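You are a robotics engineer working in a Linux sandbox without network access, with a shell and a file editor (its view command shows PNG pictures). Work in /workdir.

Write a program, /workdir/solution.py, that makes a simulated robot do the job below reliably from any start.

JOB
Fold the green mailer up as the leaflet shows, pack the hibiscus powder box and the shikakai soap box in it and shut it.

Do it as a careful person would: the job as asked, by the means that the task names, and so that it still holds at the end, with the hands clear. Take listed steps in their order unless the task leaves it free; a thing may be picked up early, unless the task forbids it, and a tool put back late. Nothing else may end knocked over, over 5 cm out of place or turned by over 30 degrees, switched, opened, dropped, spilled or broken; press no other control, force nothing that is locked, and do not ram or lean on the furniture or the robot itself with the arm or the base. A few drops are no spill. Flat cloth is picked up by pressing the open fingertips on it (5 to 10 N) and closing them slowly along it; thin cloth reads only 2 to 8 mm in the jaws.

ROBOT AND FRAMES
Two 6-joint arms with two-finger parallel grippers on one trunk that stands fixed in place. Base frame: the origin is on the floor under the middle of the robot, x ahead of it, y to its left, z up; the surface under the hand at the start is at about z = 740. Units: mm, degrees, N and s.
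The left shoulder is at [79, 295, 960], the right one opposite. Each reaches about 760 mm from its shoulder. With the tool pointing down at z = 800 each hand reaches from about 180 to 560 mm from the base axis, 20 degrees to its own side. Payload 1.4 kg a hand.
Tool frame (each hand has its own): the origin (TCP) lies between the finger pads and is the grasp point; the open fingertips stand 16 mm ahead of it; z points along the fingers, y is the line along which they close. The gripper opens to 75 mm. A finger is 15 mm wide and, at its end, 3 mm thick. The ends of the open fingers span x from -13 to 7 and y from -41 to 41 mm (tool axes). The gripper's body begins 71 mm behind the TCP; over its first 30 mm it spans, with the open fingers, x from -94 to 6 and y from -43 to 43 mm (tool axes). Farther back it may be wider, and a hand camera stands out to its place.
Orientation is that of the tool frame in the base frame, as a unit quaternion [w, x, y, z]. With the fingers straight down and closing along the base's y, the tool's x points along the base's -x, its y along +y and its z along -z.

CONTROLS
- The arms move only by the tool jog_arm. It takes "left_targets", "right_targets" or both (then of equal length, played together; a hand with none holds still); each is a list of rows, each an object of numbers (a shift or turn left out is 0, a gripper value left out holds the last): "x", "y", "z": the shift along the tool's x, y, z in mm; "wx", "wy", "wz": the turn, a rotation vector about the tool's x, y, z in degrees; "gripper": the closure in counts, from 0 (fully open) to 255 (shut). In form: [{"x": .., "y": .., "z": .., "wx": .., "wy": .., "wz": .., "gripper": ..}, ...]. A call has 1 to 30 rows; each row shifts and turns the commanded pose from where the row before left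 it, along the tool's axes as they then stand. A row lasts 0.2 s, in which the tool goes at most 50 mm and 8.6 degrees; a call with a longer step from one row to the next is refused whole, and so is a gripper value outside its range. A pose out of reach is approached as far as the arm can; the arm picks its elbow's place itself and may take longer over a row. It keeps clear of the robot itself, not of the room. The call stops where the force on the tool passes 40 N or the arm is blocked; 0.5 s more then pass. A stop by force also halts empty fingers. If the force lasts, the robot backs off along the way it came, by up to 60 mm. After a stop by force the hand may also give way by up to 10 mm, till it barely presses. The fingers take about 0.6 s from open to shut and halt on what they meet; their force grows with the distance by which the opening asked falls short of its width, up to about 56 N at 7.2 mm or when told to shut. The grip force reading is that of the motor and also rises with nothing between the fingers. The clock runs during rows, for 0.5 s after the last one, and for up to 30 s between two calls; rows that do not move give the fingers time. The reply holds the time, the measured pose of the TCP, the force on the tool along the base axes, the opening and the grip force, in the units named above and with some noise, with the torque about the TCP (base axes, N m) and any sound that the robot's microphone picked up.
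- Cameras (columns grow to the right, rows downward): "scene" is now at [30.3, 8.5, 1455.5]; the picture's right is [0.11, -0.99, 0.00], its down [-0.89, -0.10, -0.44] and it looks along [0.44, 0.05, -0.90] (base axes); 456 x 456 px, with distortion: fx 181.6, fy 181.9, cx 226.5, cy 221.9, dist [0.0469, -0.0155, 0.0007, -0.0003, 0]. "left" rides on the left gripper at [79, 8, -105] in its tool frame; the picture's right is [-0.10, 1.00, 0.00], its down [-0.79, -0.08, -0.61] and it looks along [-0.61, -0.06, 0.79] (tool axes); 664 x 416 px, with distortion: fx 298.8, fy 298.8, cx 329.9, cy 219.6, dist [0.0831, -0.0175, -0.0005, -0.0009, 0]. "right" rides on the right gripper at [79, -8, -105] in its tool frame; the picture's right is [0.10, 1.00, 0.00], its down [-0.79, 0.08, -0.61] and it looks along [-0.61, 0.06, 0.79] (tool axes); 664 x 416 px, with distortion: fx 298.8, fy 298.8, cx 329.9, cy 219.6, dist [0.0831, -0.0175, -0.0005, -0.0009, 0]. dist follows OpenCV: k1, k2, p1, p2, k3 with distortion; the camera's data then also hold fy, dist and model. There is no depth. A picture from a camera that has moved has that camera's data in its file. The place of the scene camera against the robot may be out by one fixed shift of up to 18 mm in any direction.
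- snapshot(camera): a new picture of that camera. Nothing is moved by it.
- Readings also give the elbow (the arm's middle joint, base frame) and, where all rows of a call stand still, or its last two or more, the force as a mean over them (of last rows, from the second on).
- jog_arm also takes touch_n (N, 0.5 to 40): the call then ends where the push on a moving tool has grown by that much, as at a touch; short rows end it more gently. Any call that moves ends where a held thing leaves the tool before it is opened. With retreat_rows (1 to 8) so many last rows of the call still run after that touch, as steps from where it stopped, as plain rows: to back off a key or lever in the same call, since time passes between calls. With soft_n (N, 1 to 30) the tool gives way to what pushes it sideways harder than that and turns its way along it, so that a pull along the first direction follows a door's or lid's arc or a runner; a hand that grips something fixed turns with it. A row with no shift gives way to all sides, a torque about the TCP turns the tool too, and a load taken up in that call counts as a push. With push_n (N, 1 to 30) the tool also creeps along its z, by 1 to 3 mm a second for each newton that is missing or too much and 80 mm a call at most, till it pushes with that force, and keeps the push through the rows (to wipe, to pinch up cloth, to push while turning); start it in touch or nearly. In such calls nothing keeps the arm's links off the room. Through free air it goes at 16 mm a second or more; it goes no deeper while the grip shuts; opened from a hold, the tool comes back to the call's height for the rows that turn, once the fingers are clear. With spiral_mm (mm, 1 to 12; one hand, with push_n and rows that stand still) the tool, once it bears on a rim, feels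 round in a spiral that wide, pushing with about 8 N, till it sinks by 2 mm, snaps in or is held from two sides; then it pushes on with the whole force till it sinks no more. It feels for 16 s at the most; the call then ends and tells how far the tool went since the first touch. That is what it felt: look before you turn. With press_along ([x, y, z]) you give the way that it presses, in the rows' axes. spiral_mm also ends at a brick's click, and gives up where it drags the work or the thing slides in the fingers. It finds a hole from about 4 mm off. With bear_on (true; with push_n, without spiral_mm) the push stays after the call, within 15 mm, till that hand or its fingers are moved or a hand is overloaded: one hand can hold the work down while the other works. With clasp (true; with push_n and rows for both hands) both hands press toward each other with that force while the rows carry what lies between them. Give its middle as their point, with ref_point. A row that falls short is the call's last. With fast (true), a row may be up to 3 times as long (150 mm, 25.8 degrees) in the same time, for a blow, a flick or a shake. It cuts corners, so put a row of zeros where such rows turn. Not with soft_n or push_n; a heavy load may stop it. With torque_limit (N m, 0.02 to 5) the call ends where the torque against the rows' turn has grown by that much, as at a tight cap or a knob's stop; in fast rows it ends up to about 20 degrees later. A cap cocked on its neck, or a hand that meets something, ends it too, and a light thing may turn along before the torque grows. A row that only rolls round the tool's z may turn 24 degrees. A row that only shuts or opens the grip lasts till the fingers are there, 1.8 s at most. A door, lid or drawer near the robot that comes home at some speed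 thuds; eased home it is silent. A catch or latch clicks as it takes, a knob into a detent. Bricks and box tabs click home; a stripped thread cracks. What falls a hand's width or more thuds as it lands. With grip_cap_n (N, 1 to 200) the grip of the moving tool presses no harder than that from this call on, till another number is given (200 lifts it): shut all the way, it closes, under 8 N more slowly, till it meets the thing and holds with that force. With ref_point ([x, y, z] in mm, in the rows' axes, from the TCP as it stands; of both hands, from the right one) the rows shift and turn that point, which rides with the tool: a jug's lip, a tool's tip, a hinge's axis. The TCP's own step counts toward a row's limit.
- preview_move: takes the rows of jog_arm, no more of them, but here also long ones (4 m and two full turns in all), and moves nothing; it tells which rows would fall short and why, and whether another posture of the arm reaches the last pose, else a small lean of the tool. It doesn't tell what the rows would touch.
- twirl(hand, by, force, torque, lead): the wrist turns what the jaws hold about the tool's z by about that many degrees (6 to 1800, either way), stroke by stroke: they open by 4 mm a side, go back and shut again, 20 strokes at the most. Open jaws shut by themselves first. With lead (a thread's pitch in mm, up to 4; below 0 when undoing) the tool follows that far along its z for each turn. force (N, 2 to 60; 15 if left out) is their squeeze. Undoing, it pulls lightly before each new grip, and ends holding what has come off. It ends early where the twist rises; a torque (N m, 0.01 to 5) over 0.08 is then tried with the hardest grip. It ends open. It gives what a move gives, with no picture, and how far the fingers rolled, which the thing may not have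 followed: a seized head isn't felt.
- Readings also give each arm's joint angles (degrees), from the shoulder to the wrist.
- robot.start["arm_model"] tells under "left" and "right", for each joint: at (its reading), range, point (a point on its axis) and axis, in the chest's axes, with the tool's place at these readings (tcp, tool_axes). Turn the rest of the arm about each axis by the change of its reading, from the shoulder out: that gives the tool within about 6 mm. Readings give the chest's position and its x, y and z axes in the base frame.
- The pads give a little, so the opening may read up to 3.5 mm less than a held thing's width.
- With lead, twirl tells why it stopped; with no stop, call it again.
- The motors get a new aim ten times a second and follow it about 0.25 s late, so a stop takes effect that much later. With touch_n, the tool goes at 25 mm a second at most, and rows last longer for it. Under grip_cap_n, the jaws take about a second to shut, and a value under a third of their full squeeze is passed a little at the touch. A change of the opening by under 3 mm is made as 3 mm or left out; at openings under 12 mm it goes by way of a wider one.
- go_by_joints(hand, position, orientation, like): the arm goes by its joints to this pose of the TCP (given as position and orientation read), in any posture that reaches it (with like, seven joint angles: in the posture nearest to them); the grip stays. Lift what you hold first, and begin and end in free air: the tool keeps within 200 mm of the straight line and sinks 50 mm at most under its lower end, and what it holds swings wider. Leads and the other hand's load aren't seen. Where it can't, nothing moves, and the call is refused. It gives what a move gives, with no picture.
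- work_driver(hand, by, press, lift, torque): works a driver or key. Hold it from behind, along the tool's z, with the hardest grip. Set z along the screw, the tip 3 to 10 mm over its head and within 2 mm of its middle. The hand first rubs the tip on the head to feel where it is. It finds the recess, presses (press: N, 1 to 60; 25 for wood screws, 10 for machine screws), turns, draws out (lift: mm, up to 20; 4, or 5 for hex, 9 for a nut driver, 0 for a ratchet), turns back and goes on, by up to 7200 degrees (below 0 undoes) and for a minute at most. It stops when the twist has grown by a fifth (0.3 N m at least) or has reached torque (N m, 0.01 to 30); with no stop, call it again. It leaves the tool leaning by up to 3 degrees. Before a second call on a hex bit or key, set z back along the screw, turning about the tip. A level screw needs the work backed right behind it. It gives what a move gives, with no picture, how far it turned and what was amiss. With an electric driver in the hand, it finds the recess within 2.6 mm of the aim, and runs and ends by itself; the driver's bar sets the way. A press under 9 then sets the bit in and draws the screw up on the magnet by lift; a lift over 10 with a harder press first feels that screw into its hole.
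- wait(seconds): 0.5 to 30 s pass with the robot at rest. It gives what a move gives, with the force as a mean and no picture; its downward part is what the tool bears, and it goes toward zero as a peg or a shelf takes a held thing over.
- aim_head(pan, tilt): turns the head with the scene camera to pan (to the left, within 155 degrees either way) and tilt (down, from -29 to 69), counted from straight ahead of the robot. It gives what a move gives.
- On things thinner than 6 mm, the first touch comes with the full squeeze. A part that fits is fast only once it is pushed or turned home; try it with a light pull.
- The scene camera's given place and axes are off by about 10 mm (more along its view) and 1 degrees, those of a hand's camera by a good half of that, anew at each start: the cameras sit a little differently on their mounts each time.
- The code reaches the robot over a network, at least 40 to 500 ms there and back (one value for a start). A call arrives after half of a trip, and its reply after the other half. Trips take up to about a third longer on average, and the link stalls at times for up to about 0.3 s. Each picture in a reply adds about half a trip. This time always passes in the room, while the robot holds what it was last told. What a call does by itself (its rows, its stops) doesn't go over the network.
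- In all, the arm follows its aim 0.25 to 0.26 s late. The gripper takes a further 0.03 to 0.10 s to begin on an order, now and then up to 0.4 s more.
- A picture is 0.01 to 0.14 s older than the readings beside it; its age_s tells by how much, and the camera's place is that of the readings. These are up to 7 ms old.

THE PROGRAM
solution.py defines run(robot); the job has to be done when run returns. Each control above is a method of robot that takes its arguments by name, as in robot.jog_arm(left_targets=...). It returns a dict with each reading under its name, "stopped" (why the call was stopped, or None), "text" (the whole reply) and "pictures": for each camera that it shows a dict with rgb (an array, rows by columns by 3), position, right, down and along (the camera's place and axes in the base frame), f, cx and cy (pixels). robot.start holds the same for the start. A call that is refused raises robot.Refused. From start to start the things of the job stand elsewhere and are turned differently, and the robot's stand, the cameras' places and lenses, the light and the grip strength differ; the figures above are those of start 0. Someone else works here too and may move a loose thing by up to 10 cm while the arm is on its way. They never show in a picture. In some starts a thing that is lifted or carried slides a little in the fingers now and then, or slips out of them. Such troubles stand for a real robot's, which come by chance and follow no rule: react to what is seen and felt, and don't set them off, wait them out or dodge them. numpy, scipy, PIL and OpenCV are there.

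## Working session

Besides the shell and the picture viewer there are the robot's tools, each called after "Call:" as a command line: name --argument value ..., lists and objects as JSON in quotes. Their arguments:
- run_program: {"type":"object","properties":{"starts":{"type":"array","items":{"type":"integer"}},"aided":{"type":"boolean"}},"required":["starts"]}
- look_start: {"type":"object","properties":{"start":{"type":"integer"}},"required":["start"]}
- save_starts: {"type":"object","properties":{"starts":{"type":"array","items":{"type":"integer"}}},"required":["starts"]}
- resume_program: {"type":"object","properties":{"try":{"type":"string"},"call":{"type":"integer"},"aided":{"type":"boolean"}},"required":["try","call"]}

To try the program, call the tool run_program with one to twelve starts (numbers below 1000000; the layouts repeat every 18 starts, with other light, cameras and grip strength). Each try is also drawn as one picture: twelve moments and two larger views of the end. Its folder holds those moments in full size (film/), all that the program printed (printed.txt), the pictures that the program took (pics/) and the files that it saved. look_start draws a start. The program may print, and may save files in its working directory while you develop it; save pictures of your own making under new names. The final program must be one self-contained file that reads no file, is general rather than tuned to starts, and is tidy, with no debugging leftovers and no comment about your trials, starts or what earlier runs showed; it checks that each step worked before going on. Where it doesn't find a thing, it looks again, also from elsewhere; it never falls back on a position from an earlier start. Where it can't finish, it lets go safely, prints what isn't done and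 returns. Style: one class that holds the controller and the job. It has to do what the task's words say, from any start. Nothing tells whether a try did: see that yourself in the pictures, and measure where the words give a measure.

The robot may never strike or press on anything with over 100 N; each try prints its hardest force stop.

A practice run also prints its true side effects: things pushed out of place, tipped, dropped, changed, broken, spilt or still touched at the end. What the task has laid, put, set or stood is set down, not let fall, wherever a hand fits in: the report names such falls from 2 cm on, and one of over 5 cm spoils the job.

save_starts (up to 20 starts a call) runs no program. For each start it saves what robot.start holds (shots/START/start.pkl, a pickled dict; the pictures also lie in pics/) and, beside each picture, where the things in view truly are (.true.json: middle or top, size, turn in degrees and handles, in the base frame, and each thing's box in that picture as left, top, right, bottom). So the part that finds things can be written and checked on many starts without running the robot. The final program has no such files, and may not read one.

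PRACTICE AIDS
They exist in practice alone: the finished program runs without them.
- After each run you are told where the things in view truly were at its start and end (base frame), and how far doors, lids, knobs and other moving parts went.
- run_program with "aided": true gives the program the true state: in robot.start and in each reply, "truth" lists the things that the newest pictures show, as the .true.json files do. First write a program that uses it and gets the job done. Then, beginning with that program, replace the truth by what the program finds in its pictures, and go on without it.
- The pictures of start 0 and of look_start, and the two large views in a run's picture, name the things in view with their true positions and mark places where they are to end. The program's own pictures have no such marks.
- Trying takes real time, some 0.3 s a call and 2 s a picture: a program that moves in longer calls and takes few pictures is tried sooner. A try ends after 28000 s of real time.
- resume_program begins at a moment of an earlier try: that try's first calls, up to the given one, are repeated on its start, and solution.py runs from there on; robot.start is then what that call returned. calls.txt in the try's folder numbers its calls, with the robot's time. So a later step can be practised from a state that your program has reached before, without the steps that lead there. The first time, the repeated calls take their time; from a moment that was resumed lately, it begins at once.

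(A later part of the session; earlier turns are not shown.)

```bash
cd /workdir && cat src/f_folding.py
```

```text
    # -------------------------------------------------------------------------------- folding

    def pry(self, name, hinge, out, length, tool, tilts, dwell):
        """Lifts a flat panel a little, so that a finger fits under it.

        One fingertip holds the card down just past the hinge, the other catches the panel's edge, and
        the hand tips over the first.
        """
        hand, axis, outer = self.worker, np.cross(out, Z), np.sign(tool[:, 1] @ out)
        hinge, wide = np.r_[hinge, CARD], length + 9

        def on(place, width, tilt=-2.5, force=0 * Z, share=0.33, **more):
            """The inner fingertip at a place; the outer one bears a share of the force."""
            return Way(place, spin(axis, tilt) @ tool, force, low_corner(tool, -outer * width / 2),
                       torque=np.cross(share * width * out, force), **more)

        self.approach(hand, on(hinge + 50 * Z, wide, opening=wide))
        for shift in (0, -5, 5):
            place = hinge + shift * out
            self.move(hand, on(place + 9 * Z, wide, opening=wide), cap=200)
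            self.settle(hand)
            self.move(hand, on(place - 4 * Z, wide), on(place, wide, force=-19 * Z), step=6)
            self.move(hand, *[on(place, length - 3, force=-19 * Z - out, opening=length - 5)] * 5, cap=22)
            self.grip(hand, length - 14, rows=4, cap=10)
            width = self.opening(hand, length - 3)
            if length - 12 < width < length + 1:
                break
            self.move(hand, on(place, width), on(place + 16 * Z, width), step=8)
        else:
            raise Setback('the edge of the card could not be caught')
        pivot = hinge + out * (length + 1.5 - width)
        for tilt in tilts:
            self.move(hand, on(pivot, width, tilt - 2.5, -17 * Z, 0, opening=length - 20, folds={name: tilt}), turn=2)
            if self.reading[hand + '_gripper_force'] < 2.5 and self.script is None:
                break
        else:
            self.dwell(dwell)
        self.grip(hand, FULL_OPENING, rows=2)
        tipped = spin(axis, tilt - 2.5)
        self.move(hand, on(pivot + tipped @ (8 * Z + 3 * out), width, tilt - 2.5, folds={name: 10}),
                  on(pivot + tipped @ (25 * Z + 8 * out) + 20 * Z, width, tilt - 2.5))
        self.look(hand)

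    def take_edge(self, name, hinge, out, length, tool, rise):
        """Pinches a panel that has risen by some degrees, with a tool that would stand upright at 90.

        A low one is first scooped up to 25 degrees. Gives its angle and the pinch's distance from the hinge.
        """
        hand, axis, hinge = self.worker, np.cross(out, Z), np.r_[hinge, CARD / 2]
        angle, depth = max(rise, 25), min(23, (length * cos_sin(rise)[1] - CARD) / cos_sin(25)[1])
        raised, tool = spin(axis, angle), spin(axis, angle - 90) @ tool
        point = low_corner(tool, -15 * np.sign(tool[:, 1] @ raised[:, 2]))
        if rise < 20:
            edge = hinge + out * length * cos_sin(rise)[0]
            self.approach(hand, Way(edge + 8 * out + 50 * Z, tool, point=point, opening=30),
                          Way(edge + 8 * out + 6 * Z, tool, point=point))
            self.move(hand, Way(edge + 8 * out, tool, -1.5 * Z, point),
                      Way(edge - out * (depth + 2), tool, -Z - out, point), step=6)
        else:
            clear = hinge + spin(axis, rise) @ (out * (length + 12) - 11 * Z)
            self.approach(hand, Way(clear + 25 * (out + Z), tool, point=point, opening=30), Way(clear, tool, point=point))
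        inside = hinge + raised @ out * (length - depth)
        self.move(hand, Way(inside - raised @ Z * CARD / 2, tool, point=point, folds={name: angle}), step=6)
        self.pinch(hand, Way(inside, tool, point=point * [1, 0, 1]))
        return angle, length - depth

    def raise_front(self):
        """Folds the front wall well past upright, so that it springs back to stand."""
        hand, hinge, tool = self.worker, np.array([22, -56.5, CARD / 2]), leaning(30)
        if self.fold('front') < 6:
            self.look(hand)
            self.pry('front', hinge[:2], -Y, 63, DOWN, (15, 27), 30)
            self.require(self.fold('front') > 6, 'the front wall did not lift')
        start, radius = self.take_edge('front', hinge[:2], -Y, 63, tool, self.fold('front'))

        def turned_to(angle, effort=0.0, opening=None, radius=radius + 3):
            place = hinge - spin(-X, angle) @ Y * radius
            force = -np.interp(angle, [100, 110], [6, 8]) * effort * Z
            return Way(place, spin(-X, angle - 90) @ tool, force, opening=opening, folds={'front': angle},
                       torque=np.cross(hinge - place, force) - 260 * effort * X)

        for angles in np.array_split(np.linspace(start + 7, 147, 13), 3):
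            self.move(hand, *[turned_to(angle, 1) for angle in angles], turn=4)
        self.check_card(hand)
        self.dwell(30)
        self.move(hand, *[turned_to(86 + 61 * share, share) for share in (0.75, 0.5, 0.25, 0)])
        self.move(hand, turned_to(86, opening=30), turned_to(86), turned_to(86), turned_to(86, radius=115))

    def lift_wing(self):
        self.look(self.worker)
        self.pry('wingR', (82, 186), X, 54, leaning(30, 90), (15, 25, 31), 5)

    def raise_back(self, second_hold):
        """Swings the lid, and with it the back wall, up by a wing while the helper holds the blank down."""
        hand, helper, out = self.worker, self.helper, np.array(cos_sin(-25))
        at, flat = np.array([136, 178]) - 16 * out, self.fold('back') < 30

        def scooping(depth, angle, off, opening=None):
            return astride('wingR', {'wingR': angle}, at + (16 - depth) * out, -25, 27 - angle, off, opening=opening)

        def swung(back, wing, azimuth, force=0, opening=None, away=0):
            way = astride('wingR', {'back': back, 'wingR': wing}, at + away * np.array(cos_sin(azimuth)), azimuth,
                          force=-force * Z, point=TIP / 2, opening=opening)
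            return way._replace(tool=astride('wingR', {'back': min(back, 78 + 0.4 * back), 'wingR': wing}, at, azimuth).tool)

        if flat:
            self.hold_down((-20, 20), spin(X, 20) @ leaning(10))
            self.look(hand)
            rise = max(self.fold('wingR'), 6)
            near = scooping(-10, rise, 6, 22)
            self.approach(hand, near._replace(place=near.place + 50 * Z), near)
            self.move(hand, scooping(9, rise, 7), step=6)
            self.move(hand, scooping(11, 27, 9), scooping(24, 27, 8), step=8)
            self.pinch(hand, scooping(24, 27, 0), cap=10)
            self.move(hand, swung(15, 27, -22), swung(30, 25, -10), swung(45, 22, 3), swung(60, 18, 15),
                      swung(75, 12, 25), swung(90, 5, 28, 1), swung(92, 5, 28, 5), step=14, turn=6)
            self.check_card(hand)
            self.lift_off(helper, 30)
            self.hold_down((-200, 20), second_hold)
        else:
            self.hold_down((-200, 20), second_hold)
            folds = self.fold('back'), self.fold('wingR'), 28
            self.approach(hand, swung(*folds, opening=40, away=70), swung(*folds, away=45))
            self.move(hand, swung(*folds), step=10)
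            self.pinch(hand, swung(*folds), cap=10)
        self.move(hand, swung(105, 0, 28, 4), swung(120, -5, 26, 4), swung(135, -10, 24, 4), swung(145, -10, 22, 4),
                  swung(156, -10, 22, 4), step=10, turn=6)
        self.check_card(hand)
        self.dwell(30)
        self.move(hand, swung(145, -10, 22, 3), swung(120, -5, 26, 2), swung(100, 0, 28), swung(86, 0, 28), step=14)
        self.move(hand, *[swung(84, 0, 28, opening=40)] * 2, swung(84, 0, 28, away=60), cap=200)
        self.lift_off(helper, 70)

    def swings(self, flip):
        """The variants of raising the back wall by the wing of one side."""
        holds = leaning(35), spin(X, 10) @ DOWN @ spin(Z, -90), spin(X, 40) @ DOWN @ spin(Z, -90)
        return [sided(partial(self.raise_back, hold), flip) for hold in holds]

    def swing_cost(self, flip):
        scripts = (self.rehearse(variant, {**self.angles, 'front': 87})[0] for variant in self.swings(flip))
        return min(self.discomfort(script, POSES).min() for script in scripts)

    def hold_down(self, at, tool):
        place = np.r_[at, CARD]
        self.approach(self.helper, Way(place + 65 * Z, tool, opening=0), Way(place + 11 * Z, tool))
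        self.move(self.helper, Way(place - 8 * Z, tool), Way(place, tool, -14 * Z), step=8)
        self.holding.add(self.helper)

    def hold_front(self, force):
        """The helper pins the mailer to the table by its front wall, leaning out of the worker's way."""
        self.take_front(self.helper, -42, leaning(42))
        height = self.reached(self.helper)[2]
        self.move(self.helper, *[self.front_grip(-42, leaning(42), height, force=f) for f in (force / 2, force)], step=5)
        self.look(self.worker)

    def push_ear(self, wall):
        """Pushes an ear far in from behind with the shut fingers, so that it springs back square."""
        hand, name, back = self.worker, wall + ' earR', wall == 'back'

        def behind(angle, off=7, push=0.0, down=0.0, up=0, wall_angle=None):
            late = np.clip((angle - 50) / 65, 0, 1)
            folds = {wall: wall_angle or (86 - 6 * late if back else 89), name: angle}
            if back:
                at, tool = (131.9, 85 - 1.5 * late), along_side(33 + 30 * late, 23 + 21 * late)
            else:
                at, tool = (126.9, -96.5), along_side(33, 18 - 8 * late)
            return Way(on_card(name, folds, *at, -off) + up * np.array([0.5, 0, 1.2]), tool,
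                       push * panel_frames(folds)[name][0][:, 2] - back * down * Z, opening=0, folds={name: angle})

        first = behind(0, 22, wall_angle=self.fold(wall))._replace(folds={})
        self.approach(hand, first._replace(place=first.place + [22, 0, 54]), first)
        self.move(hand, behind(0), behind(15, push=1.5), behind(30, push=1.5), step=8)
        self.move(hand, *[behind(angle, push=1.5, down=angle / 120) for angle in (45, 60, 75, 90)], step=8, turn=4)
        self.move(hand, *[behind(angle, 5, 1.5, 1) for angle in (105, 120, 135, 150)], step=6, turn=4)
        self.dwell(20)
        self.move(hand, behind(130, push=1, down=1), behind(110, push=0.6, down=1), behind(90, push=0.3), behind(78),
                  behind(75, 16), behind(75, 16, up=50), step=12)
        self.expect({name: 88, 'back': min(self.fold('back'), 72)})

    def fold_ears(self):
        self.hold_front(15)
        for wall in ('back', 'front'):
            if self.fold(wall + ' earR') < EAR_IN:
                self.push_ear(wall)
        self.let_go(self.helper)

    def nudge_back(self):
        """Pushes the lid forward by a wing and lets it come back slowly.

        The back wall then stays upright; if it leans, its ear stands too high for the side to roll over it.
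        """
        def behind(angle, off=10, x=122, up=0):
            return Way(on_card('back', {'back': angle}, x, 175, -off) + up * Z, along_side(30, 35), opening=0)

        hand, start = self.worker, self.fold('back')
        self.fly(hand, behind(start, 32, 168, 20))
        self.move(hand, behind(start, 32))
        self.move(hand, behind(start), behind(87), behind(96), step=6)
        self.move(hand, behind(88), behind(81), behind(75), step=4)
        self.move(hand, behind(75, 22), behind(75, 22, 168, 20))
        self.expect({'back': 84})

    def crease_side(self):
        """Takes a side by its free edge and folds its outer wall, which then stays half way up."""
        hand, rise = self.worker, self.fold('outerR') + self.fold('topR') + self.fold('innerR')
        _, radius = self.take_edge('innerR', (163.1, -5), X, 62.2, along_side(90, 30), rise)

        def bent(angles, force=0.0, opening=None, radius=radius):
            tool, folds = along_side(sum(angles), 30), side_angles(*angles)
            return Way(on_card('innerR', folds, 163.1 + radius, -5), tool, force * spin(-Y, sum(angles)) @ Z,
                       low_corner(tool), opening, folds=folds)

        most, rest = np.array([82, 4, 18]), np.array([40, 0, 5])
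        self.move(hand, *[bent((outer, 5, 20), 1.5) for outer in (12, 30, 50, 70)], bent(most, 1.5), turn=4, step=12)
        self.check_card(hand)
        self.dwell(5)
        self.move(hand, *[bent(rest + (most - rest) * share, share) for share in (0.75, 0.5, 0.25, 0)], step=15)
        self.move(hand, bent(rest, opening=30), bent(rest), bent(rest), bent(rest, radius=78), step=10)

    def roll_side(self):
        """Pushes a side up and rolls it over the ears with one finger, till the jaws straddle the wall.

        A side that is already bent far over is pushed up by its outer wall instead.
        """
        hand, start = self.worker, (self.fold('outerR'), self.fold('topR'), self.fold('innerR'))

        def pushing(angles, tilt, opening, force=(0, 0), radius=40, off=0, panel='innerR'):
            tool, folds, finger = along_side(tilt, 28), side_angles(*angles), -1 if panel == 'innerR' else 1
            point = low_corner(tool, finger * np.sign(tool[0, 1]) * (opening / 2 + 1))
            return Way(on_card(panel, folds, PANELS[panel].hinge[0] + radius, 3, -CARD / 2 - off), tool,
                       np.array([force[0], 0, force[1]]), point, opening, folds=folds)

        def raising(outer, tilt, force=0, off=0):
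            return pushing((outer, *start[1:]), tilt, 55, (-force, 0), 48, off, 'outerR')

        def tucking(top, inner):
            reach = 95.5 - on_card('innerR', side_angles(90, top, inner), 207.1, 0, -CARD / 2)[0]
            return pushing((90, top, inner), 90, reach, (0, -3), 44)

        if start[1] + start[2] < 60:
            near = pushing(start, 28, 20, off=22)
            ways = [pushing(start, 28, 20), pushing(((start[0] + 90) / 2, 5, 18), 45, 40, (-1, 0)),
                    pushing((90, 10, 22), 60, 60, (-2, -1)), pushing((90, 35, 35), 75, 75, (-2, -3)),
                    pushing((90, 55, 45), 88, 75, (-1, -4))]
        else:
            near = raising(start[0], 33, off=18)
            ways = [raising(start[0], 33), raising((start[0] + 90) / 2, 42, 2), raising(90, 52, 4), raising(90, 80, 3)]
        self.approach(hand, near._replace(place=near.place + [25, 0, 40]), near)
        self.move(hand, *ways, step=9, turn=5)
        self.move(hand, *[tucking(*angles) for angles in ((65, 55), (72, 65), (78, 75)) for _ in range(3)], step=5)

    def on_wall(self, opening, height=26, force=0):
        tool = along_side(90, 28)
        return Way(np.array([90.6, 3, height]), tool, -force * Z, low_corner(tool), opening,
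                   folds=side_angles(90, 82, 98))

    def seat_side(self):
        """Squeezes the double wall shut and strokes it down till both tabs have clicked.

        The grip is light, for the outer finger has to slide before the inner wall can sink.
        """
        hand, on_wall = self.worker, self.on_wall
        for stroke, squeeze in enumerate((13, 13, 16, 10, 13)):
            if stroke:
                self.move(hand, *[self.goal[hand]._replace(opening=20)] * 2, on_wall(20, 48), *[on_wall(12, 48)] * 2,
                          on_wall(12), step=8, cap=200)
            self.move(hand, *[on_wall(0)] * 8, cap=200)
            self.require(6 < self.opening(hand, 8.7) < 12, 'the side wall is not in the jaws')
            self.move(hand, *[on_wall(0)] * 6, cap=squeeze)
            start = self.reached(hand)[2]
            for force in (12, 18, 22, 25, 28, 31):
                self.move(hand, *[on_wall(None, start, force)] * 2, step=3)
                if self.reached(hand)[2] < 21 or (self.clicks >= 2 and force >= 22):
                    break
            self.move(hand, *[on_wall(None, self.reached(hand)[2] + 4)] * 2, step=6)
            if stroke and self.clicks >= 2:
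                break
        self.move(hand, *[self.goal[hand]._replace(opening=26)] * 3, on_wall(26, 110), cap=200)

    def fold_side(self):
        def rise():
            return self.fold('outerR') + self.fold('topR') + self.fold('innerR')

        self.hold_front(18)
        if self.fold('outerR') > STANDING:
            self.clicks = 2
            self.approach(self.worker, self.on_wall(26, 110), self.on_wall(26, 80))
            self.move(self.worker, self.on_wall(26), step=12)
        else:
            if self.fold('outerR') < 20:
                for _ in range(2):
                    if rise() < 6:
                        self.pry('innerR', (163.1, 0), X, 62.2, leaning(26, 90), (15, 25, 33), 3)
                self.require(5 < rise() < 60, 'the side did not lift')
                self.crease_side()
            for _ in range(2):
                if not self.locked('L' if self.flip > 0 else 'R'):
                    self.nudge_back()
                self.look(self.worker)
                if self.fold('back') > 82:
                    break
            self.require(self.fold('outerR') > 20, 'the side did not stay up')
            self.clicks = 0
            self.roll_side()
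        self.seat_side()
        if self.clicks >= 2:
            self.clicked.add('R' if self.flip > 0 else 'L')
        self.expect({'back': 89, 'back earR': 90, 'front earR': 90})
        self.let_go(self.helper)

    def locked(self, side):
        """A side that is not held by its tabs springs half way down again."""
        return side in self.clicked and self.angles['outer' + side] > STANDING

    def is_packed(self, name):
        return name in self.packed

    def pack(self, name, slot):
        """Brings a box in under the standing lid and slides it to the back, out of the tuck flap's way."""
        hand = self.worker

        def at(height, y=3):
            return Way(np.array([slot, y, CARD + height]), leaning(PACKING_LEAN, 90), point=PAD_CENTRE)

        def deliver():
            self.approach(hand, at(130, y=-70), at(105, y=-15), at(90, y=-4))
            self.set_down(hand, name, at, at(10, y=11)._replace(force=Y))
            self.move(hand, at(90, y=-4), at(130, y=-70), step=15)

        if self.script is not None:
            return deliver()
        for _ in range(3):
            self.locate_box(name)
            self.rest(self.helper)
            grips = self.box_grips(name, [hand], [PACKING_LEAN])
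            if grips:
                self.transfer(name, grips[0], deliver)
                self.rest(hand)
                return self.spot_boxes(self.view('scene'))
            self.park(name, NOWHERE, [hand])
        raise Setback(f'the {name} cannot be gripped')

    def crease_flap(self, name, at, azimuth, most, effort):
        """Pinches a flap of the standing lid and bends it, so that it stays about half way in.

        effort gives the force and the torque for a place of the fingers.
        """
        hand, start, rest = self.worker, self.fold(name), 0.56 * most
        lid = {'back': self.fold('back'), 'lid': self.fold('lid')}

        def bent(angle, share=0.0, away=0, opening=None):
            way = astride(name, {**lid, name: angle}, at + away * np.array(cos_sin(azimuth)), azimuth, opening=opening)
            force, torque = effort(way.place)
            return way._replace(force=share * force, torque=share * torque)

        self.approach(hand, bent(start, away=62, opening=36), bent(start, away=33))
        self.move(hand, bent(start), step=10)
        self.pinch(hand, bent(start))
        self.move(hand, bent(start + 15, 0.8), *[bent(angle, 1) for angle in np.linspace(start + 25, most, 8)], turn=4)
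        self.check_card(hand)
        self.dwell(4)
        self.move(hand, bent((most + rest) / 2, 0.5), bent(rest), bent(rest, opening=36), bent(rest), bent(rest),
                  bent(rest, away=48), turn=5)
        self.look(hand)
        self.require(self.fold(name) > 25, 'a flap did not stay bent')

    def squeeze_flap(self, name, hinge, inward, edge, lean, torque, give=0):
        """Folds a half bent flap over with one finger while the other stands behind the lid.

        give is how far the lid leans along meanwhile. Stops at 138 degrees and gives the function
        that makes the ways for further angles.
        """
        hand, start = self.worker, self.fold(name)
        first = min(start, 85)
        rotation, origin = panel_frames(self.mirrored(self.angles))['lid']
        cos_lean, sin_lean = cos_sin(lean)
        tool = rotation @ pointing(inward * cos_lean - edge * sin_lean,
                                   (edge * cos_lean + inward * sin_lean) * (1 if name == 'tuck' else -1))

        def squeezed(angle, effort=0.0, gap=1, radius=44, away=0, opening=None):
            c, s = cos_sin(angle)
            height = radius * s - CARD / 2 * c + give * np.interp(angle, [first, 90, 102, 138], [0, 1, 0.9, 0])
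            depth = -radius * c - CARD / 2 * s - 6 * sin_lean - away
            opening = opening or height + CARD / 2 + gap
            return Way(rotation @ (hinge + inward * depth + Z * (height - opening / 2)) + origin, tool,
                       rotation @ (inward * s + Z * max(c, 0)) * effort * torque / radius, opening=opening,
                       folds={name: angle})

        self.approach(hand, squeezed(first, gap=10, away=45), squeezed(first, gap=10, away=16))
        self.move(hand, *[squeezed(angle, np.interp(angle, [start, start + 35], [0.1, 0.9]), 10)
                          for angle in np.linspace(first, 90, 5)], step=5)
        self.move(hand, squeezed(102, 1, 8), squeezed(114, 1, 5), squeezed(126, 1), step=4)
        self.move(hand, *[squeezed(138, 1)] * 3, step=4, cap=20)
        return squeezed

    def fold_wing(self):
        hand = self.worker
        self.hold_front(15)
        if self.fold('wingR') < 35:
            self.crease_flap('wingR', np.array([114, 182]), 35, 102, lambda place: (0 * Z, -190 * Z))
        squeezed = self.squeeze_flap('wingR', np.array([82, 183, 0]), -X, Y, 25, 200)
        self.move(hand, *[squeezed(150, 1, radius=42)] * 2, *[squeezed(153, 1, radius=40)] * 4, step=4)
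        self.dwell(25)
        self.move(hand, *[way for way in (squeezed(150, 0.8, radius=42), squeezed(135, 0.6), squeezed(125, 0.4, 4),
                                          squeezed(116, 0.3, opening=54)) for _ in range(2)], step=6, cap=200)
        self.move(hand, squeezed(100, opening=54), squeezed(80, opening=54), step=2)
        self.move(hand, squeezed(80, away=45, opening=54))
        self.expect({'wingR': 92})
        self.let_go(self.helper)

    def on_lid(self, angle, off=1.5, force=0):
        return Way(LID_HINGE + spin(X, angle) @ [-45, off, 75], spin(Y, -35) @ spin(X, 10) @ DOWN, -force * Z,
                   opening=0, folds={'lid': angle})

    def lower_lid(self):
        """Lowers the lid with the tuck flap squeezed under it, and lets the flap spring against the front wall.

        The flap is not folded flat, for it is its spring that keeps the lid down. Under a lid that
        already leans there is no room to pin the front wall. The helper is left on the lid.
        """
        hand, helper, push = self.worker, self.helper, 1.2 * Y - 3 * Z
        pinned = self.fold('lid') < 16 or self.fold('tuck') < 30
        if pinned:
            self.hold_front(15)
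        if self.fold('tuck') < 30:
            self.crease_flap('tuck', np.array([57, 264.7]), 45, 76,
                             lambda place: (push, 215 * X + np.cross(([0, 57, 174] - place) * (Y + Z), push)))
        give = np.interp(self.fold('tuck'), [50, 80], [19, 0])
        held = self.squeeze_flap('tuck', np.array([20, 229.3, 0]), -Y, X, 40, 215 * pinned, give)(138)
        self.require((held.place - self.reached(hand)) @ held.tool[:, 2] < 15, 'the tuck flap did not fold')
        start = self.fold('lid')

        def lowered(angle, effort=0.0, opening=None, away=0, up=0, tuck=130):
            tool = spin(X, angle - start) @ held.tool
            place = LID_HINGE + spin(X, angle - start) @ (held.place - LID_HINGE + up * Y) - away * tool[:, 2]
            force = spin(X, angle) @ [0, -np.interp(angle, [0, 25], [1, 2.8]), -np.interp(angle, [0, 45], [5, 1.5])]
            return Way(place, tool, effort * force, opening=opening, folds={'lid': angle, 'tuck': tuck})

        self.loose_grip = True
        self.move(hand, lowered(start, 0.7 * pinned), step=4)
        self.holding.add(hand)
        if pinned:
            self.let_go(helper)
            self.rest(helper)
        for angle in np.linspace(start, TUCKED, 11)[1:]:
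            self.move(hand, lowered(angle, min(1, (angle - start) / (0.7 * abs(start) + 1))), turn=3)
        self.approach(helper, self.on_lid(TUCKED, 60), self.on_lid(TUCKED, 14))
        self.move(helper, self.on_lid(TUCKED, 0, 3), step=4)
        self.move(hand, *[lowered(TUCKED, 0, held.opening + 8, 0, 4)] * 2, lowered(TUCKED, 0, None, 25, 4, 110),
                  lowered(TUCKED, 0, None, 50, 4, 103), lowered(TUCKED, 0, None, 55, 35, 103), step=6)
        self.loose_grip = False

    def shut(self):
        """Gets the tuck flap in behind the front wall, then presses the lid home."""
        helper, on_lid, start = self.helper, self.on_lid, self.fold('lid')
        if start < TUCKED:
            self.lower_lid()
        else:
            self.approach(helper, on_lid(start, 60), on_lid(start, 14))
        self.move(helper, *[on_lid(angle, 0, force) for angle, force in ((75, 4), (83, 5)) if angle > start],
                  on_lid(90, 0, 7), *[on_lid(92, 0, 12)] * 2, step=4)
        self.dwell(30)
        self.move(helper, on_lid(90, 0, 3), on_lid(88), on_lid(80), step=2)
        self.move(helper, on_lid(80, 60))
        self.expect({'lid': 91, 'tuck': 89})

    # ------------------------------------------------------------------------------- the job

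    def stages(self, swing_flip):
        def folded(least, *names):
            return lambda: all(self.angles[name] >= least for name in names)

        def ears(side):
            return 'back ear' + side, 'front ear' + side

        sides, walls = (('right', 'R', 1), ('left', 'L', -1)), ('front', 'back', 'lid')
        wing = 'wingR' if swing_flip > 0 else 'wingL'
        return [
            Stage('the front wall is not up', folded(74, 'front'), ('front', 'front earR', 'front earL'),
                  [Variant(flip, hand, self.raise_front) for flip, hand in product((1, -1), SIDE)]),
            Stage('the lid is not lifted', folded(6, wing), (wing,),
                  [Variant(swing_flip, hand, self.lift_wing) for hand in SIDE]),
            Stage('the back wall is not up', folded(74, 'back'), (*walls, *ears('R'), *ears('L'), 'wingR', 'wingL'),
                  self.swings(swing_flip)),
            *[Stage(f'the {word} ears are not in', folded(EAR_IN, *ears(side)), (*walls, *ears('R'), *ears('L')),
                    [sided(self.fold_ears, flip)]) for word, side, flip in sides],
            *[Stage(f'the {word} side is not locked', partial(self.locked, side),
                    (*walls, *ears(side), 'outer' + side, 'top' + side, 'inner' + side),
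                    [sided(self.fold_side, flip)]) for word, side, flip in sides],
            *[Stage(f'the {name} is not packed', partial(self.is_packed, name), ('lid',),
                    [Variant(1, hand, partial(self.pack, name, slot), name) for hand in SIDE])
              for name, slot in zip(BOXES, (30, -32))],
            *[Stage(f'the {word} wing is not in', folded(83, 'wing' + side), ('lid', 'wing' + side),
                    [sided(self.fold_wing, flip)]) for word, side, flip in sides],
            Stage('the lid is not shut', folded(86, 'lid'), ('lid', 'tuck'),
                  [sided(self.shut, flip) for flip in (1, -1)])]

    def attempt(self, stage):
        """Tries a stage till a look shows it done."""
        trouble, self.moving, self.failed_at = 'it did not hold', stage.folds, []
        for attempt in range(ATTEMPTS + 1):
            try:
                if attempt:
                    self.look()
                if stage.done():
                    return
                if attempt:
                    self.failed_at.append(self.pose)
                if attempt < ATTEMPTS:
                    self.flip, self.worker, action, _ = self.prepare(stage)
                    self.rest(self.helper)
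                    action()
            except Setback as setback:
                trouble = str(setback)
                self.recover()
        raise Setback(trouble)

    def begin(self):
        """Gets to know the place, and gives the stages as they suit it."""
        self.survey()
        self.calibrate()
        stages = self.stages(min((1, -1), key=self.swing_cost))
        self.foresee(stages)
        return stages

    def do(self):
        left = self.stages(1)
        try:
            left = self.begin()
            while left:
                self.later_zones.pop(left[0].title, None)
                self.attempt(left[0])
                left.pop(0)
        except Setback as setback:
            print(f'Not finished ({setback}):', '; '.join(stage.title for stage in left))
        self.recover()
```

```bash
cd /workdir && cat src/b_vision.py
```

```text
# ----------------------------------------------------------------------------------- vision

# A picture without distortion. red and yellow are log(R/G) and log(G/B) less those of the table's
# wood, which makes them independent of light (its log) and colour cast; hidden marks the robot's parts.
View = namedtuple('View', 'axes place focal centre wood red yellow light hidden')
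Edges = namedtuple('Edges', 'panel point normal pixel expected')
Fit = namedtuple('Fit', 'share pose angles views edges')
USUAL_WOOD, GREEN, GREEN_BELOW = np.array([0.22, 0.33]), np.array([-0.62, -0.01]), -0.42
BOXES = {'hibiscus powder box': np.array([90, 52, 19.0]), 'shikakai soap box': np.array([78, 48, 19.0])}


def make_view(picture, axes, place, arms, wood):
    """arms: the ball centres of each arm; wood: its colour, unless the card in sight tells better."""
    focal, centre = np.array([picture['f'], picture['fy']]), np.array([picture['cx'], picture['cy']])
    matrix = np.array([[focal[0], 0, centre[0]], [0, focal[1], centre[1]], [0, 0, 1]])
    height, width = picture['rgb'].shape[:2]
    maps = cv2.initUndistortRectifyMap(matrix, np.array(picture['dist'], float), None, matrix,
                                       (width, height), cv2.CV_32FC1)
    image = cv2.remap(picture['rgb'], *maps, cv2.INTER_CUBIC, borderMode=cv2.BORDER_REPLICATE)
    image = cv2.GaussianBlur(image.astype(np.float32), (0, 0), 0.6) + 4
    colour = np.log(image[..., :2] / image[..., 1:])
    card = cv2.erode(np.uint8(np.all(abs(colour - wood - GREEN) < 0.2, -1)), np.ones((5, 5))) > 0
    if card.sum() > 1000:
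        wood = np.median(colour[card], 0) - GREEN
    hidden = np.uint8((maps[0] < 1) | (maps[0] > width - 2) | (maps[1] < 1) | (maps[1] > height - 2))
    view = View(axes, place, focal, centre, wood, *cv2.split(colour - np.float32(wood)), np.log(image.sum(-1)), hidden)
    for balls in arms:
        draw_arm(view, balls)
    return view


def draw_arm(view, balls):
    """Marks what an arm hides: its parts are the hulls of runs of its balls."""
    depth = (balls - view.place) @ view.axes[:, 2]
    ring = np.stack(cos_sin(np.arange(0, 360, 30)), -1)
    radii = view.focal[0] * (RADII + 3) / np.maximum(depth, 1)
    rims = project(view, balls)[:, None] + ring * radii[:, None, None]
    for first, last in ((0, 6), (6, 10), (10, 16), (16, 19), (19, 23), (24, 37), (37, 50)):
        ahead = rims[first:last][depth[first:last] > RADII[first:last] + 15]
        if len(ahead):
            cv2.fillConvexPoly(view.hidden, cv2.convexHull(np.int32(ahead.reshape(-1, 2))), 1)


def project(view, points):
    local = (points - view.place) @ view.axes
    return local[..., :2] / np.maximum(local[..., 2:], 1) * view.focal + view.centre


def sight_lines(view, pixels):
    flat = (pixels - view.centre) / view.focal
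    return np.concatenate([flat, np.ones_like(flat[..., :1])], -1) @ view.axes.T


def at_pixels(image, pixels, outside):
    """The nearest pixels' values."""
    u, v = np.moveaxis(np.round(pixels).astype(int), -1, 0)
    inside = (u >= 0) & (u < image.shape[1]) & (v >= 0) & (v < image.shape[0])
    return np.where(inside, image[v * inside, u * inside], outside)


def is_green(view):
    return (view.red < GREEN_BELOW) & (view.yellow > -0.2)


def is_wood(view):
    return (abs(view.red) < 0.08) & (abs(view.yellow) < 0.11)


def over_wood(view):
    """red and yellow less what is left of them on the bare table in this very picture."""
    bare = (abs(view.red) < 0.15) & (abs(view.yellow) < 0.15)
    return [tint - (np.median(tint[bare]) if bare.sum() > 500 else 0) for tint in (view.red, view.yellow)]


def first_panel(origin, directions, frames):
    """Number of the first panel that each line of sight meets, or -1."""
    nearest, number = np.full(directions.shape[:-1], np.inf), np.full(directions.shape[:-1], -1)
    for index, (rotation, shift) in enumerate(frames.values()):
        start, along = (origin - shift) @ rotation, directions @ rotation
        reach = (np.sign(start[2]) * CARD / 2 - start[2]) / (along[..., 2] + 1e-9)
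        hit = (reach > 0) & (reach < nearest) & (panel_at(start + reach[..., None] * along) == index)
        nearest, number = np.where(hit, reach, nearest), np.where(hit, index, number)
    return number


def search_pose(views, pose, angles, reach, turn):
    """The pose near a guess at which the mailer's silhouette covers most green and least wood."""
    points = face_points(angles)
    scores = [(1.0 * is_green(view) - 0.7 * is_wood(view)) * (view.hidden == 0) for view in views]
    for step in (20, 7, 2.5):
        shifts = np.arange(-(reach // step), reach // step + 1) * step
        turns = np.arange(-(turn * 2.5 // step), turn * 2.5 // step + 1) * step / 2.5
        poses = pose + np.stack(np.meshgrid(shifts, shifts, turns), -1).reshape(-1, 3)
        total = np.zeros(len(poses))
        for view, score in zip(views, scores):
            scale = view.focal[0] / norm(view.place - on_table(pose)[1])
            score = cv2.GaussianBlur(score, (0, 0), max(0.3 * step * scale, 0.5))
            for part in np.array_split(np.arange(len(poses)), len(poses) // 2000 + 1):
                pixels = project(view, placed(points, poses[part]))
                tiles = np.clip((pixels - pixels[:, :1]) // (20 * scale) + 32, 0, 63).astype(int) @ [1, 64]
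                tiles += 64 * 64 * np.arange(len(part))[:, None]
                total[part] += (at_pixels(score, pixels, 0) / np.bincount(tiles.ravel())[tiles]).sum(1)
        pose, reach, turn = poses[np.argmax(total)], 1.3 * step, 0.52 * step
    return pose


def find_edges(view, frames, reach, chosen=slice(None)):
    """Looks for the mailer's edges within reach (pixels) of where the frames put them.

    Against the room an edge is a step from green; against more card only a cut edge shows, as a
    brown line. Gives those found, and how many were expected.
    """
    panel, place, outward = EDGE_PANEL[chosen], EDGE_PLACE[chosen], EDGE_NORMAL[chosen]
    rotations, origins = stacked(frames, panel)
    middle, outward, face = turned(rotations, place) + origins, turned(rotations, outward), rotations[..., 2]
    facing = ((view.place - middle) * face).sum(-1)
    rim = middle + face * np.sign(facing)[:, None] * CARD / 2
    pixel = project(view, rim)
    normal = unit(project(view, rim + np.cross(outward, face)) - pixel) @ [[0, -1], [1, 0]]
    normal *= np.sign(((project(view, rim + outward) - pixel) * normal).sum(-1))[:, None]
    cut_width = ((project(view, 2 * middle - rim) - pixel) * normal).sum(-1)
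    probes = pixel + normal * np.array([-2.5 + 0 * facing, np.maximum(cut_width, 0) + 3])[..., None]
    inside, outside = first_panel(view.place, sight_lines(view, probes), frames)
    line = (outside >= 0) & EDGE_CUT[chosen] & (cut_width > 0.7)
    usable = ((inside == panel) & ((outside < 0) | line) & ((rim - view.place) @ view.axes[:, 2] > 60)
              & (at_pixels(view.hidden, probes, 1).sum(0) == 0))
    panel, place, pixel, normal, line, cut_width, facing = (
        a[usable] for a in (panel, place, pixel, normal, line, cut_width, facing))
    pixel = pixel + normal * (line * cut_width / 2)[:, None]
    offsets = np.arange(-reach - 4, reach + 4.1, 0.5)
    path = pixel[:, None] + normal[:, None] * offsets[:, None]
    red = map_coordinates(view.red, [path[..., 1], path[..., 0]], order=1, mode='nearest')
    before, here, after = red[:, 2:-14], red[:, 8:-8], red[:, 14:-2]
    step = (np.minimum(after, -0.1) - before) * (before < GREEN_BELOW - 0.06) * (after > GREEN_BELOW + 0.06)
    ridge = (here - np.maximum(red[:, :-16], red[:, 16:])) * (red[:, :-16] < GREEN_BELOW)
    sharp = red[:, 10:-6] - red[:, 6:-10]
    strength = np.where(line[:, None], ridge, np.where(step > 0.2, sharp, 0))
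    best = np.argmax(strength * (1 - 0.4 * abs(offsets[8:-8]) / reach), 1)
    rows = np.arange(len(best))
    window = red[rows[:, None], best[:, None] + np.arange(4, 13)]
    low, high = window.min(1, keepdims=True), window.max(1, keepdims=True)
    level = (window - low) / (high - low + 1e-6)
    fine = np.where(line, (level**2 @ np.arange(-2, 2.1, 0.5)) / ((level**2).sum(1) + 1e-6),
                    0.5 * (4.5 - level.sum(1)))
    found = pixel + normal * (offsets[best + 8] + fine)[:, None]
    seen = (strength[rows, best] > 0.09) & (at_pixels(view.hidden, found + 3 * normal, 1) == 0)
    point = place + Z * (~line * np.sign(facing) * CARD / 2)[:, None]
    return Edges(panel[seen], point[seen], normal[seen], found[seen], len(seen))


def edge_errors(view, frames, edges):
    rotations, origins = stacked(frames, edges.panel)
    return ((project(view, turned(rotations, edges.point) + origins) - edges.pixel) * edges.normal).sum(-1)


def nudged(view, error):
    """The view with its camera shifted and turned a little."""
    return view._replace(place=view.place + error[:3], axes=from_vector(error[3:]) @ view.axes)


def carried_by(name):
    """A panel and all that hang on it."""
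    names = [name]
    for other in FOLDS:
        if PANELS[other].parent in names:
            names.append(other)
    return names


def covered_green(view, frames):
    """The area (square mm) of green that the mailer covers in a view, less that of anything else."""
    mask = np.zeros(view.red.shape, np.uint8)
    for name, (rotation, origin) in frames.items():
        outline = PANELS[name].outline @ rotation[:, :2].T + origin
        if np.all((outline - view.place) @ view.axes[:, 2] > 20):
            cv2.fillPoly(mask, [np.int32(project(view, outline) * 8)], 1, shift=3)
    red = view.red[::3, ::3][(mask > view.hidden)[::3, ::3]]
    pixel = 3 * norm(frames['base'][1] - view.place) / view.focal[0]
    return (np.sum(red < GREEN_BELOW) - np.sum(red > GREEN_BELOW + 0.1)) * pixel**2


def scan_folds(views, pose, angles, names, candidates):
    """The angles of a chain of folds that explain the pictures best; they are kept unless clearly beaten."""
    chosen = np.isin(EDGE_PANEL, [list(PANELS).index(name) for name in carried_by(names[0])])
    candidates = np.r_[[[angles[name] for name in names]], candidates]
    scores = -0.08 * norm(candidates - candidates[0])
    scores[0] += 4
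    for i, candidate in enumerate(candidates):
        frames = placed_frames(pose, {**angles, **dict(zip(names, candidate))})
        for view in views:
            edges = find_edges(view, frames, 3, chosen)
            support = np.exp(-np.square(edge_errors(view, frames, edges) / 2.5)).sum()
            scores[i] += support - 0.3 * edges.expected + covered_green(view, frames) / 120
    return {**angles, **dict(zip(names, candidates[np.argmax(scores)]))}


def fit_mailer(views, doubts, pose, angles, spreads, reaches=(9, 5, 3, 2)):
    """Fits pose and folds to the edges in several views.

    doubts: how far each camera may be off (mm, degrees); spreads: how far each free fold may be.
    The fit's share is the part of the expected edges that was found.
    """
    free = list(spreads)
    scale = np.r_[15, 15, 6, list(spreads.values()), np.repeat(doubts, 3)]
    first_view = 3 + len(free)

    def state(x):
        x = x * scale
        folds = {**angles, **{name: angles[name] + change for name, change in zip(free, x[3:])}}
        return pose + x[:3], folds, [nudged(v, e) for v, e in zip(views, x[first_view:].reshape(-1, 6))]

    def errors(x):
        where, folds, cameras = state(x)
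        frames = placed_frames(where, folds)
        return np.concatenate([edge_errors(v, frames, e) for v, e in zip(cameras, edges)])

    x = np.zeros(len(scale))
    for reach in reaches:
        where, folds, cameras = state(x)
        edges = [find_edges(view, placed_frames(where, folds), reach) for view in cameras]
        error = errors(x)
        slope = np.stack([(errors(x + 0.02 * e) - error) / 0.02 for e in np.eye(len(x))], -1)
        change = np.zeros(len(x))
        for tolerance in np.geomspace(reach, max(0.7, reach / 4), 5):
            weight = 0.7 / (1 + np.square((error + slope @ change) / tolerance))**2
            weight /= max(1, tolerance**2)
            change = -np.linalg.solve(slope.T @ (slope * weight[:, None]) + np.eye(len(x)),
                                      slope.T @ (weight * error) + x)
        x = x + change
    where, folds, cameras = state(x)
    frames = placed_frames(where, folds)
    close = [abs(edge_errors(view, frames, e)) < 1.5 for view, e in zip(cameras, edges)]
    edges = [Edges(*(a[keep] for a in e[:4]), e.expected) for e, keep in zip(edges, close)]
    share = sum(len(e.panel) for e in edges) / (sum(e.expected for e in edges) + 10)
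    return Fit(share, where, folds, cameras, edges)


FINGER_END = np.array([5.5, 38.6, 16.0])


def find_fingertips(view, hand):
    """The open fingertips that a hand's camera sees against the green card: (tool point, pixel)."""
    camera, tips = view._replace(axes=CAMERA_AXES[hand], place=CAMERA_PLACE[hand]), []
    for side in (1, -1):
        end, root = project(camera, np.array([FINGER_END, [-8, 43, -30]]) * [1, side, 1])
        corner = np.int32(end) - [70, 45]
        red = cv2.resize(view.red[corner[1]:corner[1] + 150, corner[0]:corner[0] + 140], None, fx=4, fy=4)
        u, v = np.clip(np.int32(root - corner) * 4, 25, [534, 574])
        grey = np.median(red[v - 24:v + 25, u - 24:u + 25])
        finger = np.uint8((red > (grey - 0.64) / 2) & (red < grey / 2))
        finger = cv2.morphologyEx(finger, cv2.MORPH_OPEN, cv2.getStructuringElement(cv2.MORPH_ELLIPSE, (15, 15)))
        labels = cv2.connectedComponents(finger)[1]
        cells = np.argwhere(labels == labels[v, u])[:, ::-1]
        along = unit(end - root)
        height = cells @ along
        top = cells[height > height.max() - 8].mean(0)
        top += along * (height.max() - top @ along)
        around = np.int32(top + 28 * np.array([along @ spin(Z, a)[:2, :2] for a in range(-90, 91, 15)]))
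        if (labels[v, u] and 110 < np.sum(height > height.max() - 60) / 16 < 260
                and np.all(at_pixels(red, around, 0) < GREEN_BELOW - 0.08)):
            tips.append((FINGER_END * [1, side, 1], (top - 1.5) / 4 + corner))
    return tips


def box_corners(name, pose):
    yaw, centre = on_table(pose)
    signs = np.array([(x, y, z) for x in (-0.5, 0.5) for y in (-0.5, 0.5) for z in (0, 1)])
    return (signs * BOXES[name]) @ yaw.T + centre


def find_box(view, name, allowed):
    """A box's pose from the hull of its colour, and the hull's misfit in mm; None if not in sight.

    allowed tells of points on the table whether the box can be there.
    """
    red, yellow = over_wood(view)
    mask = (red > 0.13) & (yellow < -0.3 if name.startswith('hibiscus') else yellow > -0.08)
    mask = cv2.morphologyEx(np.uint8(mask), cv2.MORPH_CLOSE, np.ones((3, 3)))
    mask = cv2.morphologyEx(mask, cv2.MORPH_OPEN, np.ones((2, 2)) if view.focal[0] < 250 else np.ones((3, 3)))
    directions = np.stack(cos_sin(np.arange(0, 360, 6)))
    fits = []
    for contour in cv2.findContours(mask, cv2.RETR_EXTERNAL, cv2.CHAIN_APPROX_NONE)[0]:
        pixels = contour[:, 0].astype(float)
        ray = sight_lines(view, pixels.mean(0))
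        depth = (TABLE + 10 - view.place[2]) / min(ray[2], -0.05)
        middle, size = view.place + depth * ray, depth / view.focal[0]
        inside = cv2.fillConvexPoly(np.zeros_like(mask), cv2.convexHull(contour), 1) > 0
        if not (1800 < inside.sum() * size**2 < 17000 and np.percentile(red[inside], 70) > 0.19 and allowed(middle)):
            continue
        extent = (pixels @ directions).max(0)

        def misfit(x):
            return ((project(view, box_corners(name, x[:3])) @ directions).max(0) + x[3] - extent) * size

        fit = min((least_squares(misfit, np.r_[middle[:2], yaw, 0], loss='soft_l1', max_nfev=15,
                                 bounds=([-np.inf] * 3 + [-1.5], [np.inf] * 3 + [0.7]))
                   for yaw in (0, 60, 120)), key=lambda result: result.cost)
        fits.append((np.sqrt(np.mean(fit.fun**2)), *fit.x[:3]))
    return (np.array(min(fits)[1:]), min(fits)[0]) if fits else None


def solve_arm_errors(errors, pose, sightings, fingertips):
    """Both arms' errors and the flat blank's pose, from its edges and the fingertips in pictures.

    sightings: (hand, joint readings, view, edges); fingertips: (hand, view, tool point, pixel).
    Also gives each sighting's median misfit in pixels.
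    """
    gravity = [gravity_torques(hand, q) for hand, q, _, _ in sightings]

    def state(x):
        return pose + x[:3] * [20, 20, 3], {hand: ERROR_MEAN + ERROR_SPREAD * part
                                            for hand, part in zip(SIDE, x[3:].reshape(2, -1))}

    def edge_misfits(x):
        where, arms = state(x)
        frames, misfits = placed_frames(where, {}), []
        for (hand, q, view, edges), torques in zip(sightings, gravity):
            axes, place = camera_pose(hand, arms[hand], q, torques)
            misfits.append(edge_errors(view._replace(axes=axes, place=place), frames, edges))
        return misfits

    def misfits(x):
        mounts = {hand: camera_mount(hand, arm) for hand, arm in state(x)[1].items()}
        tips = [2 * (project(view._replace(axes=mounts[hand][0], place=mounts[hand][1]), point) - pixel)
                for hand, view, point, pixel in fingertips]
        return np.concatenate([x] + tips + [e * np.sqrt(12 / len(e)) for e in edge_misfits(x)])

    start = np.concatenate([np.zeros(3)] + [(errors[hand] - ERROR_MEAN) / ERROR_SPREAD for hand in SIDE])
    x = least_squares(misfits, start, loss='soft_l1', f_scale=2, max_nfev=15).x
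    return *state(x), [np.median(abs(e)) for e in edge_misfits(x)]


# ------------------------------------------------------------------------------------- room

CELL, MAP_CORNER = 5.0, np.array([-200.0, -900.0])
MAP_POINTS = np.dstack([np.mgrid[-200:1100:CELL, -900:700:CELL].transpose(1, 2, 0), np.full((260, 320), TABLE)])
# Maps of distances: to whatever stands on the table, to the room's bounds, in from the table's edge.
Room = namedtuple('Room', 'things bounds support')


def on_map(field, points):
    cells = np.clip(np.round((points[..., :2] - MAP_CORNER) / CELL), 0, np.array(field.shape) - 1)
    return field[cells[..., 0].astype(int), cells[..., 1].astype(int)]


def depth_inside(mask):
    """Distance of each cell from the mask's border; negative outside."""
    return CELL * (distance_transform_edt(mask) - distance_transform_edt(~mask))


def hull_of(mask):
    corners = cv2.convexHull(np.int32(np.argwhere(mask)[:, ::-1]))
    return cv2.fillConvexPoly(np.zeros(mask.shape, np.uint8), corners, 1) > 0


def discs(points, radii):
    """A mask on the map with a disc round each point."""
    mask = np.zeros(MAP_POINTS.shape[:2], np.uint8)
    for cell, radius in zip((points[:, :2] - MAP_CORNER) / CELL, np.broadcast_to(radii, len(points))):
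        cv2.circle(mask, (round(cell[1]), round(cell[0])), round(radius / CELL), 1, -1)
    return mask > 0


def map_room(scene, close_views, mailer, boxes):
    """Free is the table's top round the mailer where it shows bare, and the air from there to the robot.

    The floor may have the table's hue, so its edge is taken where the brightness steps.
    """
    def bare(view, farthest):
        colour = is_wood(view) | is_green(view) | (view.red > 0.075)
        near = (norm(MAP_POINTS - view.place) < farthest) & ((MAP_POINTS - view.place) @ view.axes[:, 2] > 50)
        return near & at_pixels(colour & (view.hidden == 0), project(view, MAP_POINTS), False)

    def patch(mask, cuts=False):
        mask = (cv2.morphologyEx(np.uint8(mask), cv2.MORPH_CLOSE, np.ones((3, 3))) > cuts) | known
        labels = cv2.connectedComponents(cv2.morphologyEx(mask, cv2.MORPH_OPEN, np.ones((9, 9))))[1]
        return cv2.morphologyEx(np.uint8(labels == on_map(labels, mailer)), cv2.MORPH_CLOSE, np.ones((9, 9))) > 0

    known = np.uint8(discs(np.array([mailer, *boxes]), 45))
    seen = bare(scene, 2000)
    rims = cv2.morphologyEx(cv2.medianBlur(scene.light, 3), cv2.MORPH_GRADIENT, np.ones((3, 3))) > 0.14
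    rims &= cv2.dilate(np.uint8(is_green(scene) | (scene.red > 0.2)), np.ones((9, 9))) == 0
    top = hull_of(patch(seen, at_pixels(rims, project(scene, MAP_POINTS), False))
                  | (depth_inside(hull_of(patch(seen))) > 35))
    free = patch(np.any([seen] + [bare(view, 2 * (view.place[2] - TABLE)) for view in close_views], 0))
    robot = np.all(abs(MAP_POINTS[..., :2]) <= TRUNK_OUTLINE, -1)
    bounds = hull_of(top | free | robot)
    before = hull_of(top | robot) & ~top
    open_air = cv2.morphologyEx(np.uint8(free | before), cv2.MORPH_CLOSE, np.ones((7, 7))) > 0
    return Room(depth_inside(open_air), depth_inside(bounds), depth_inside(top))
```

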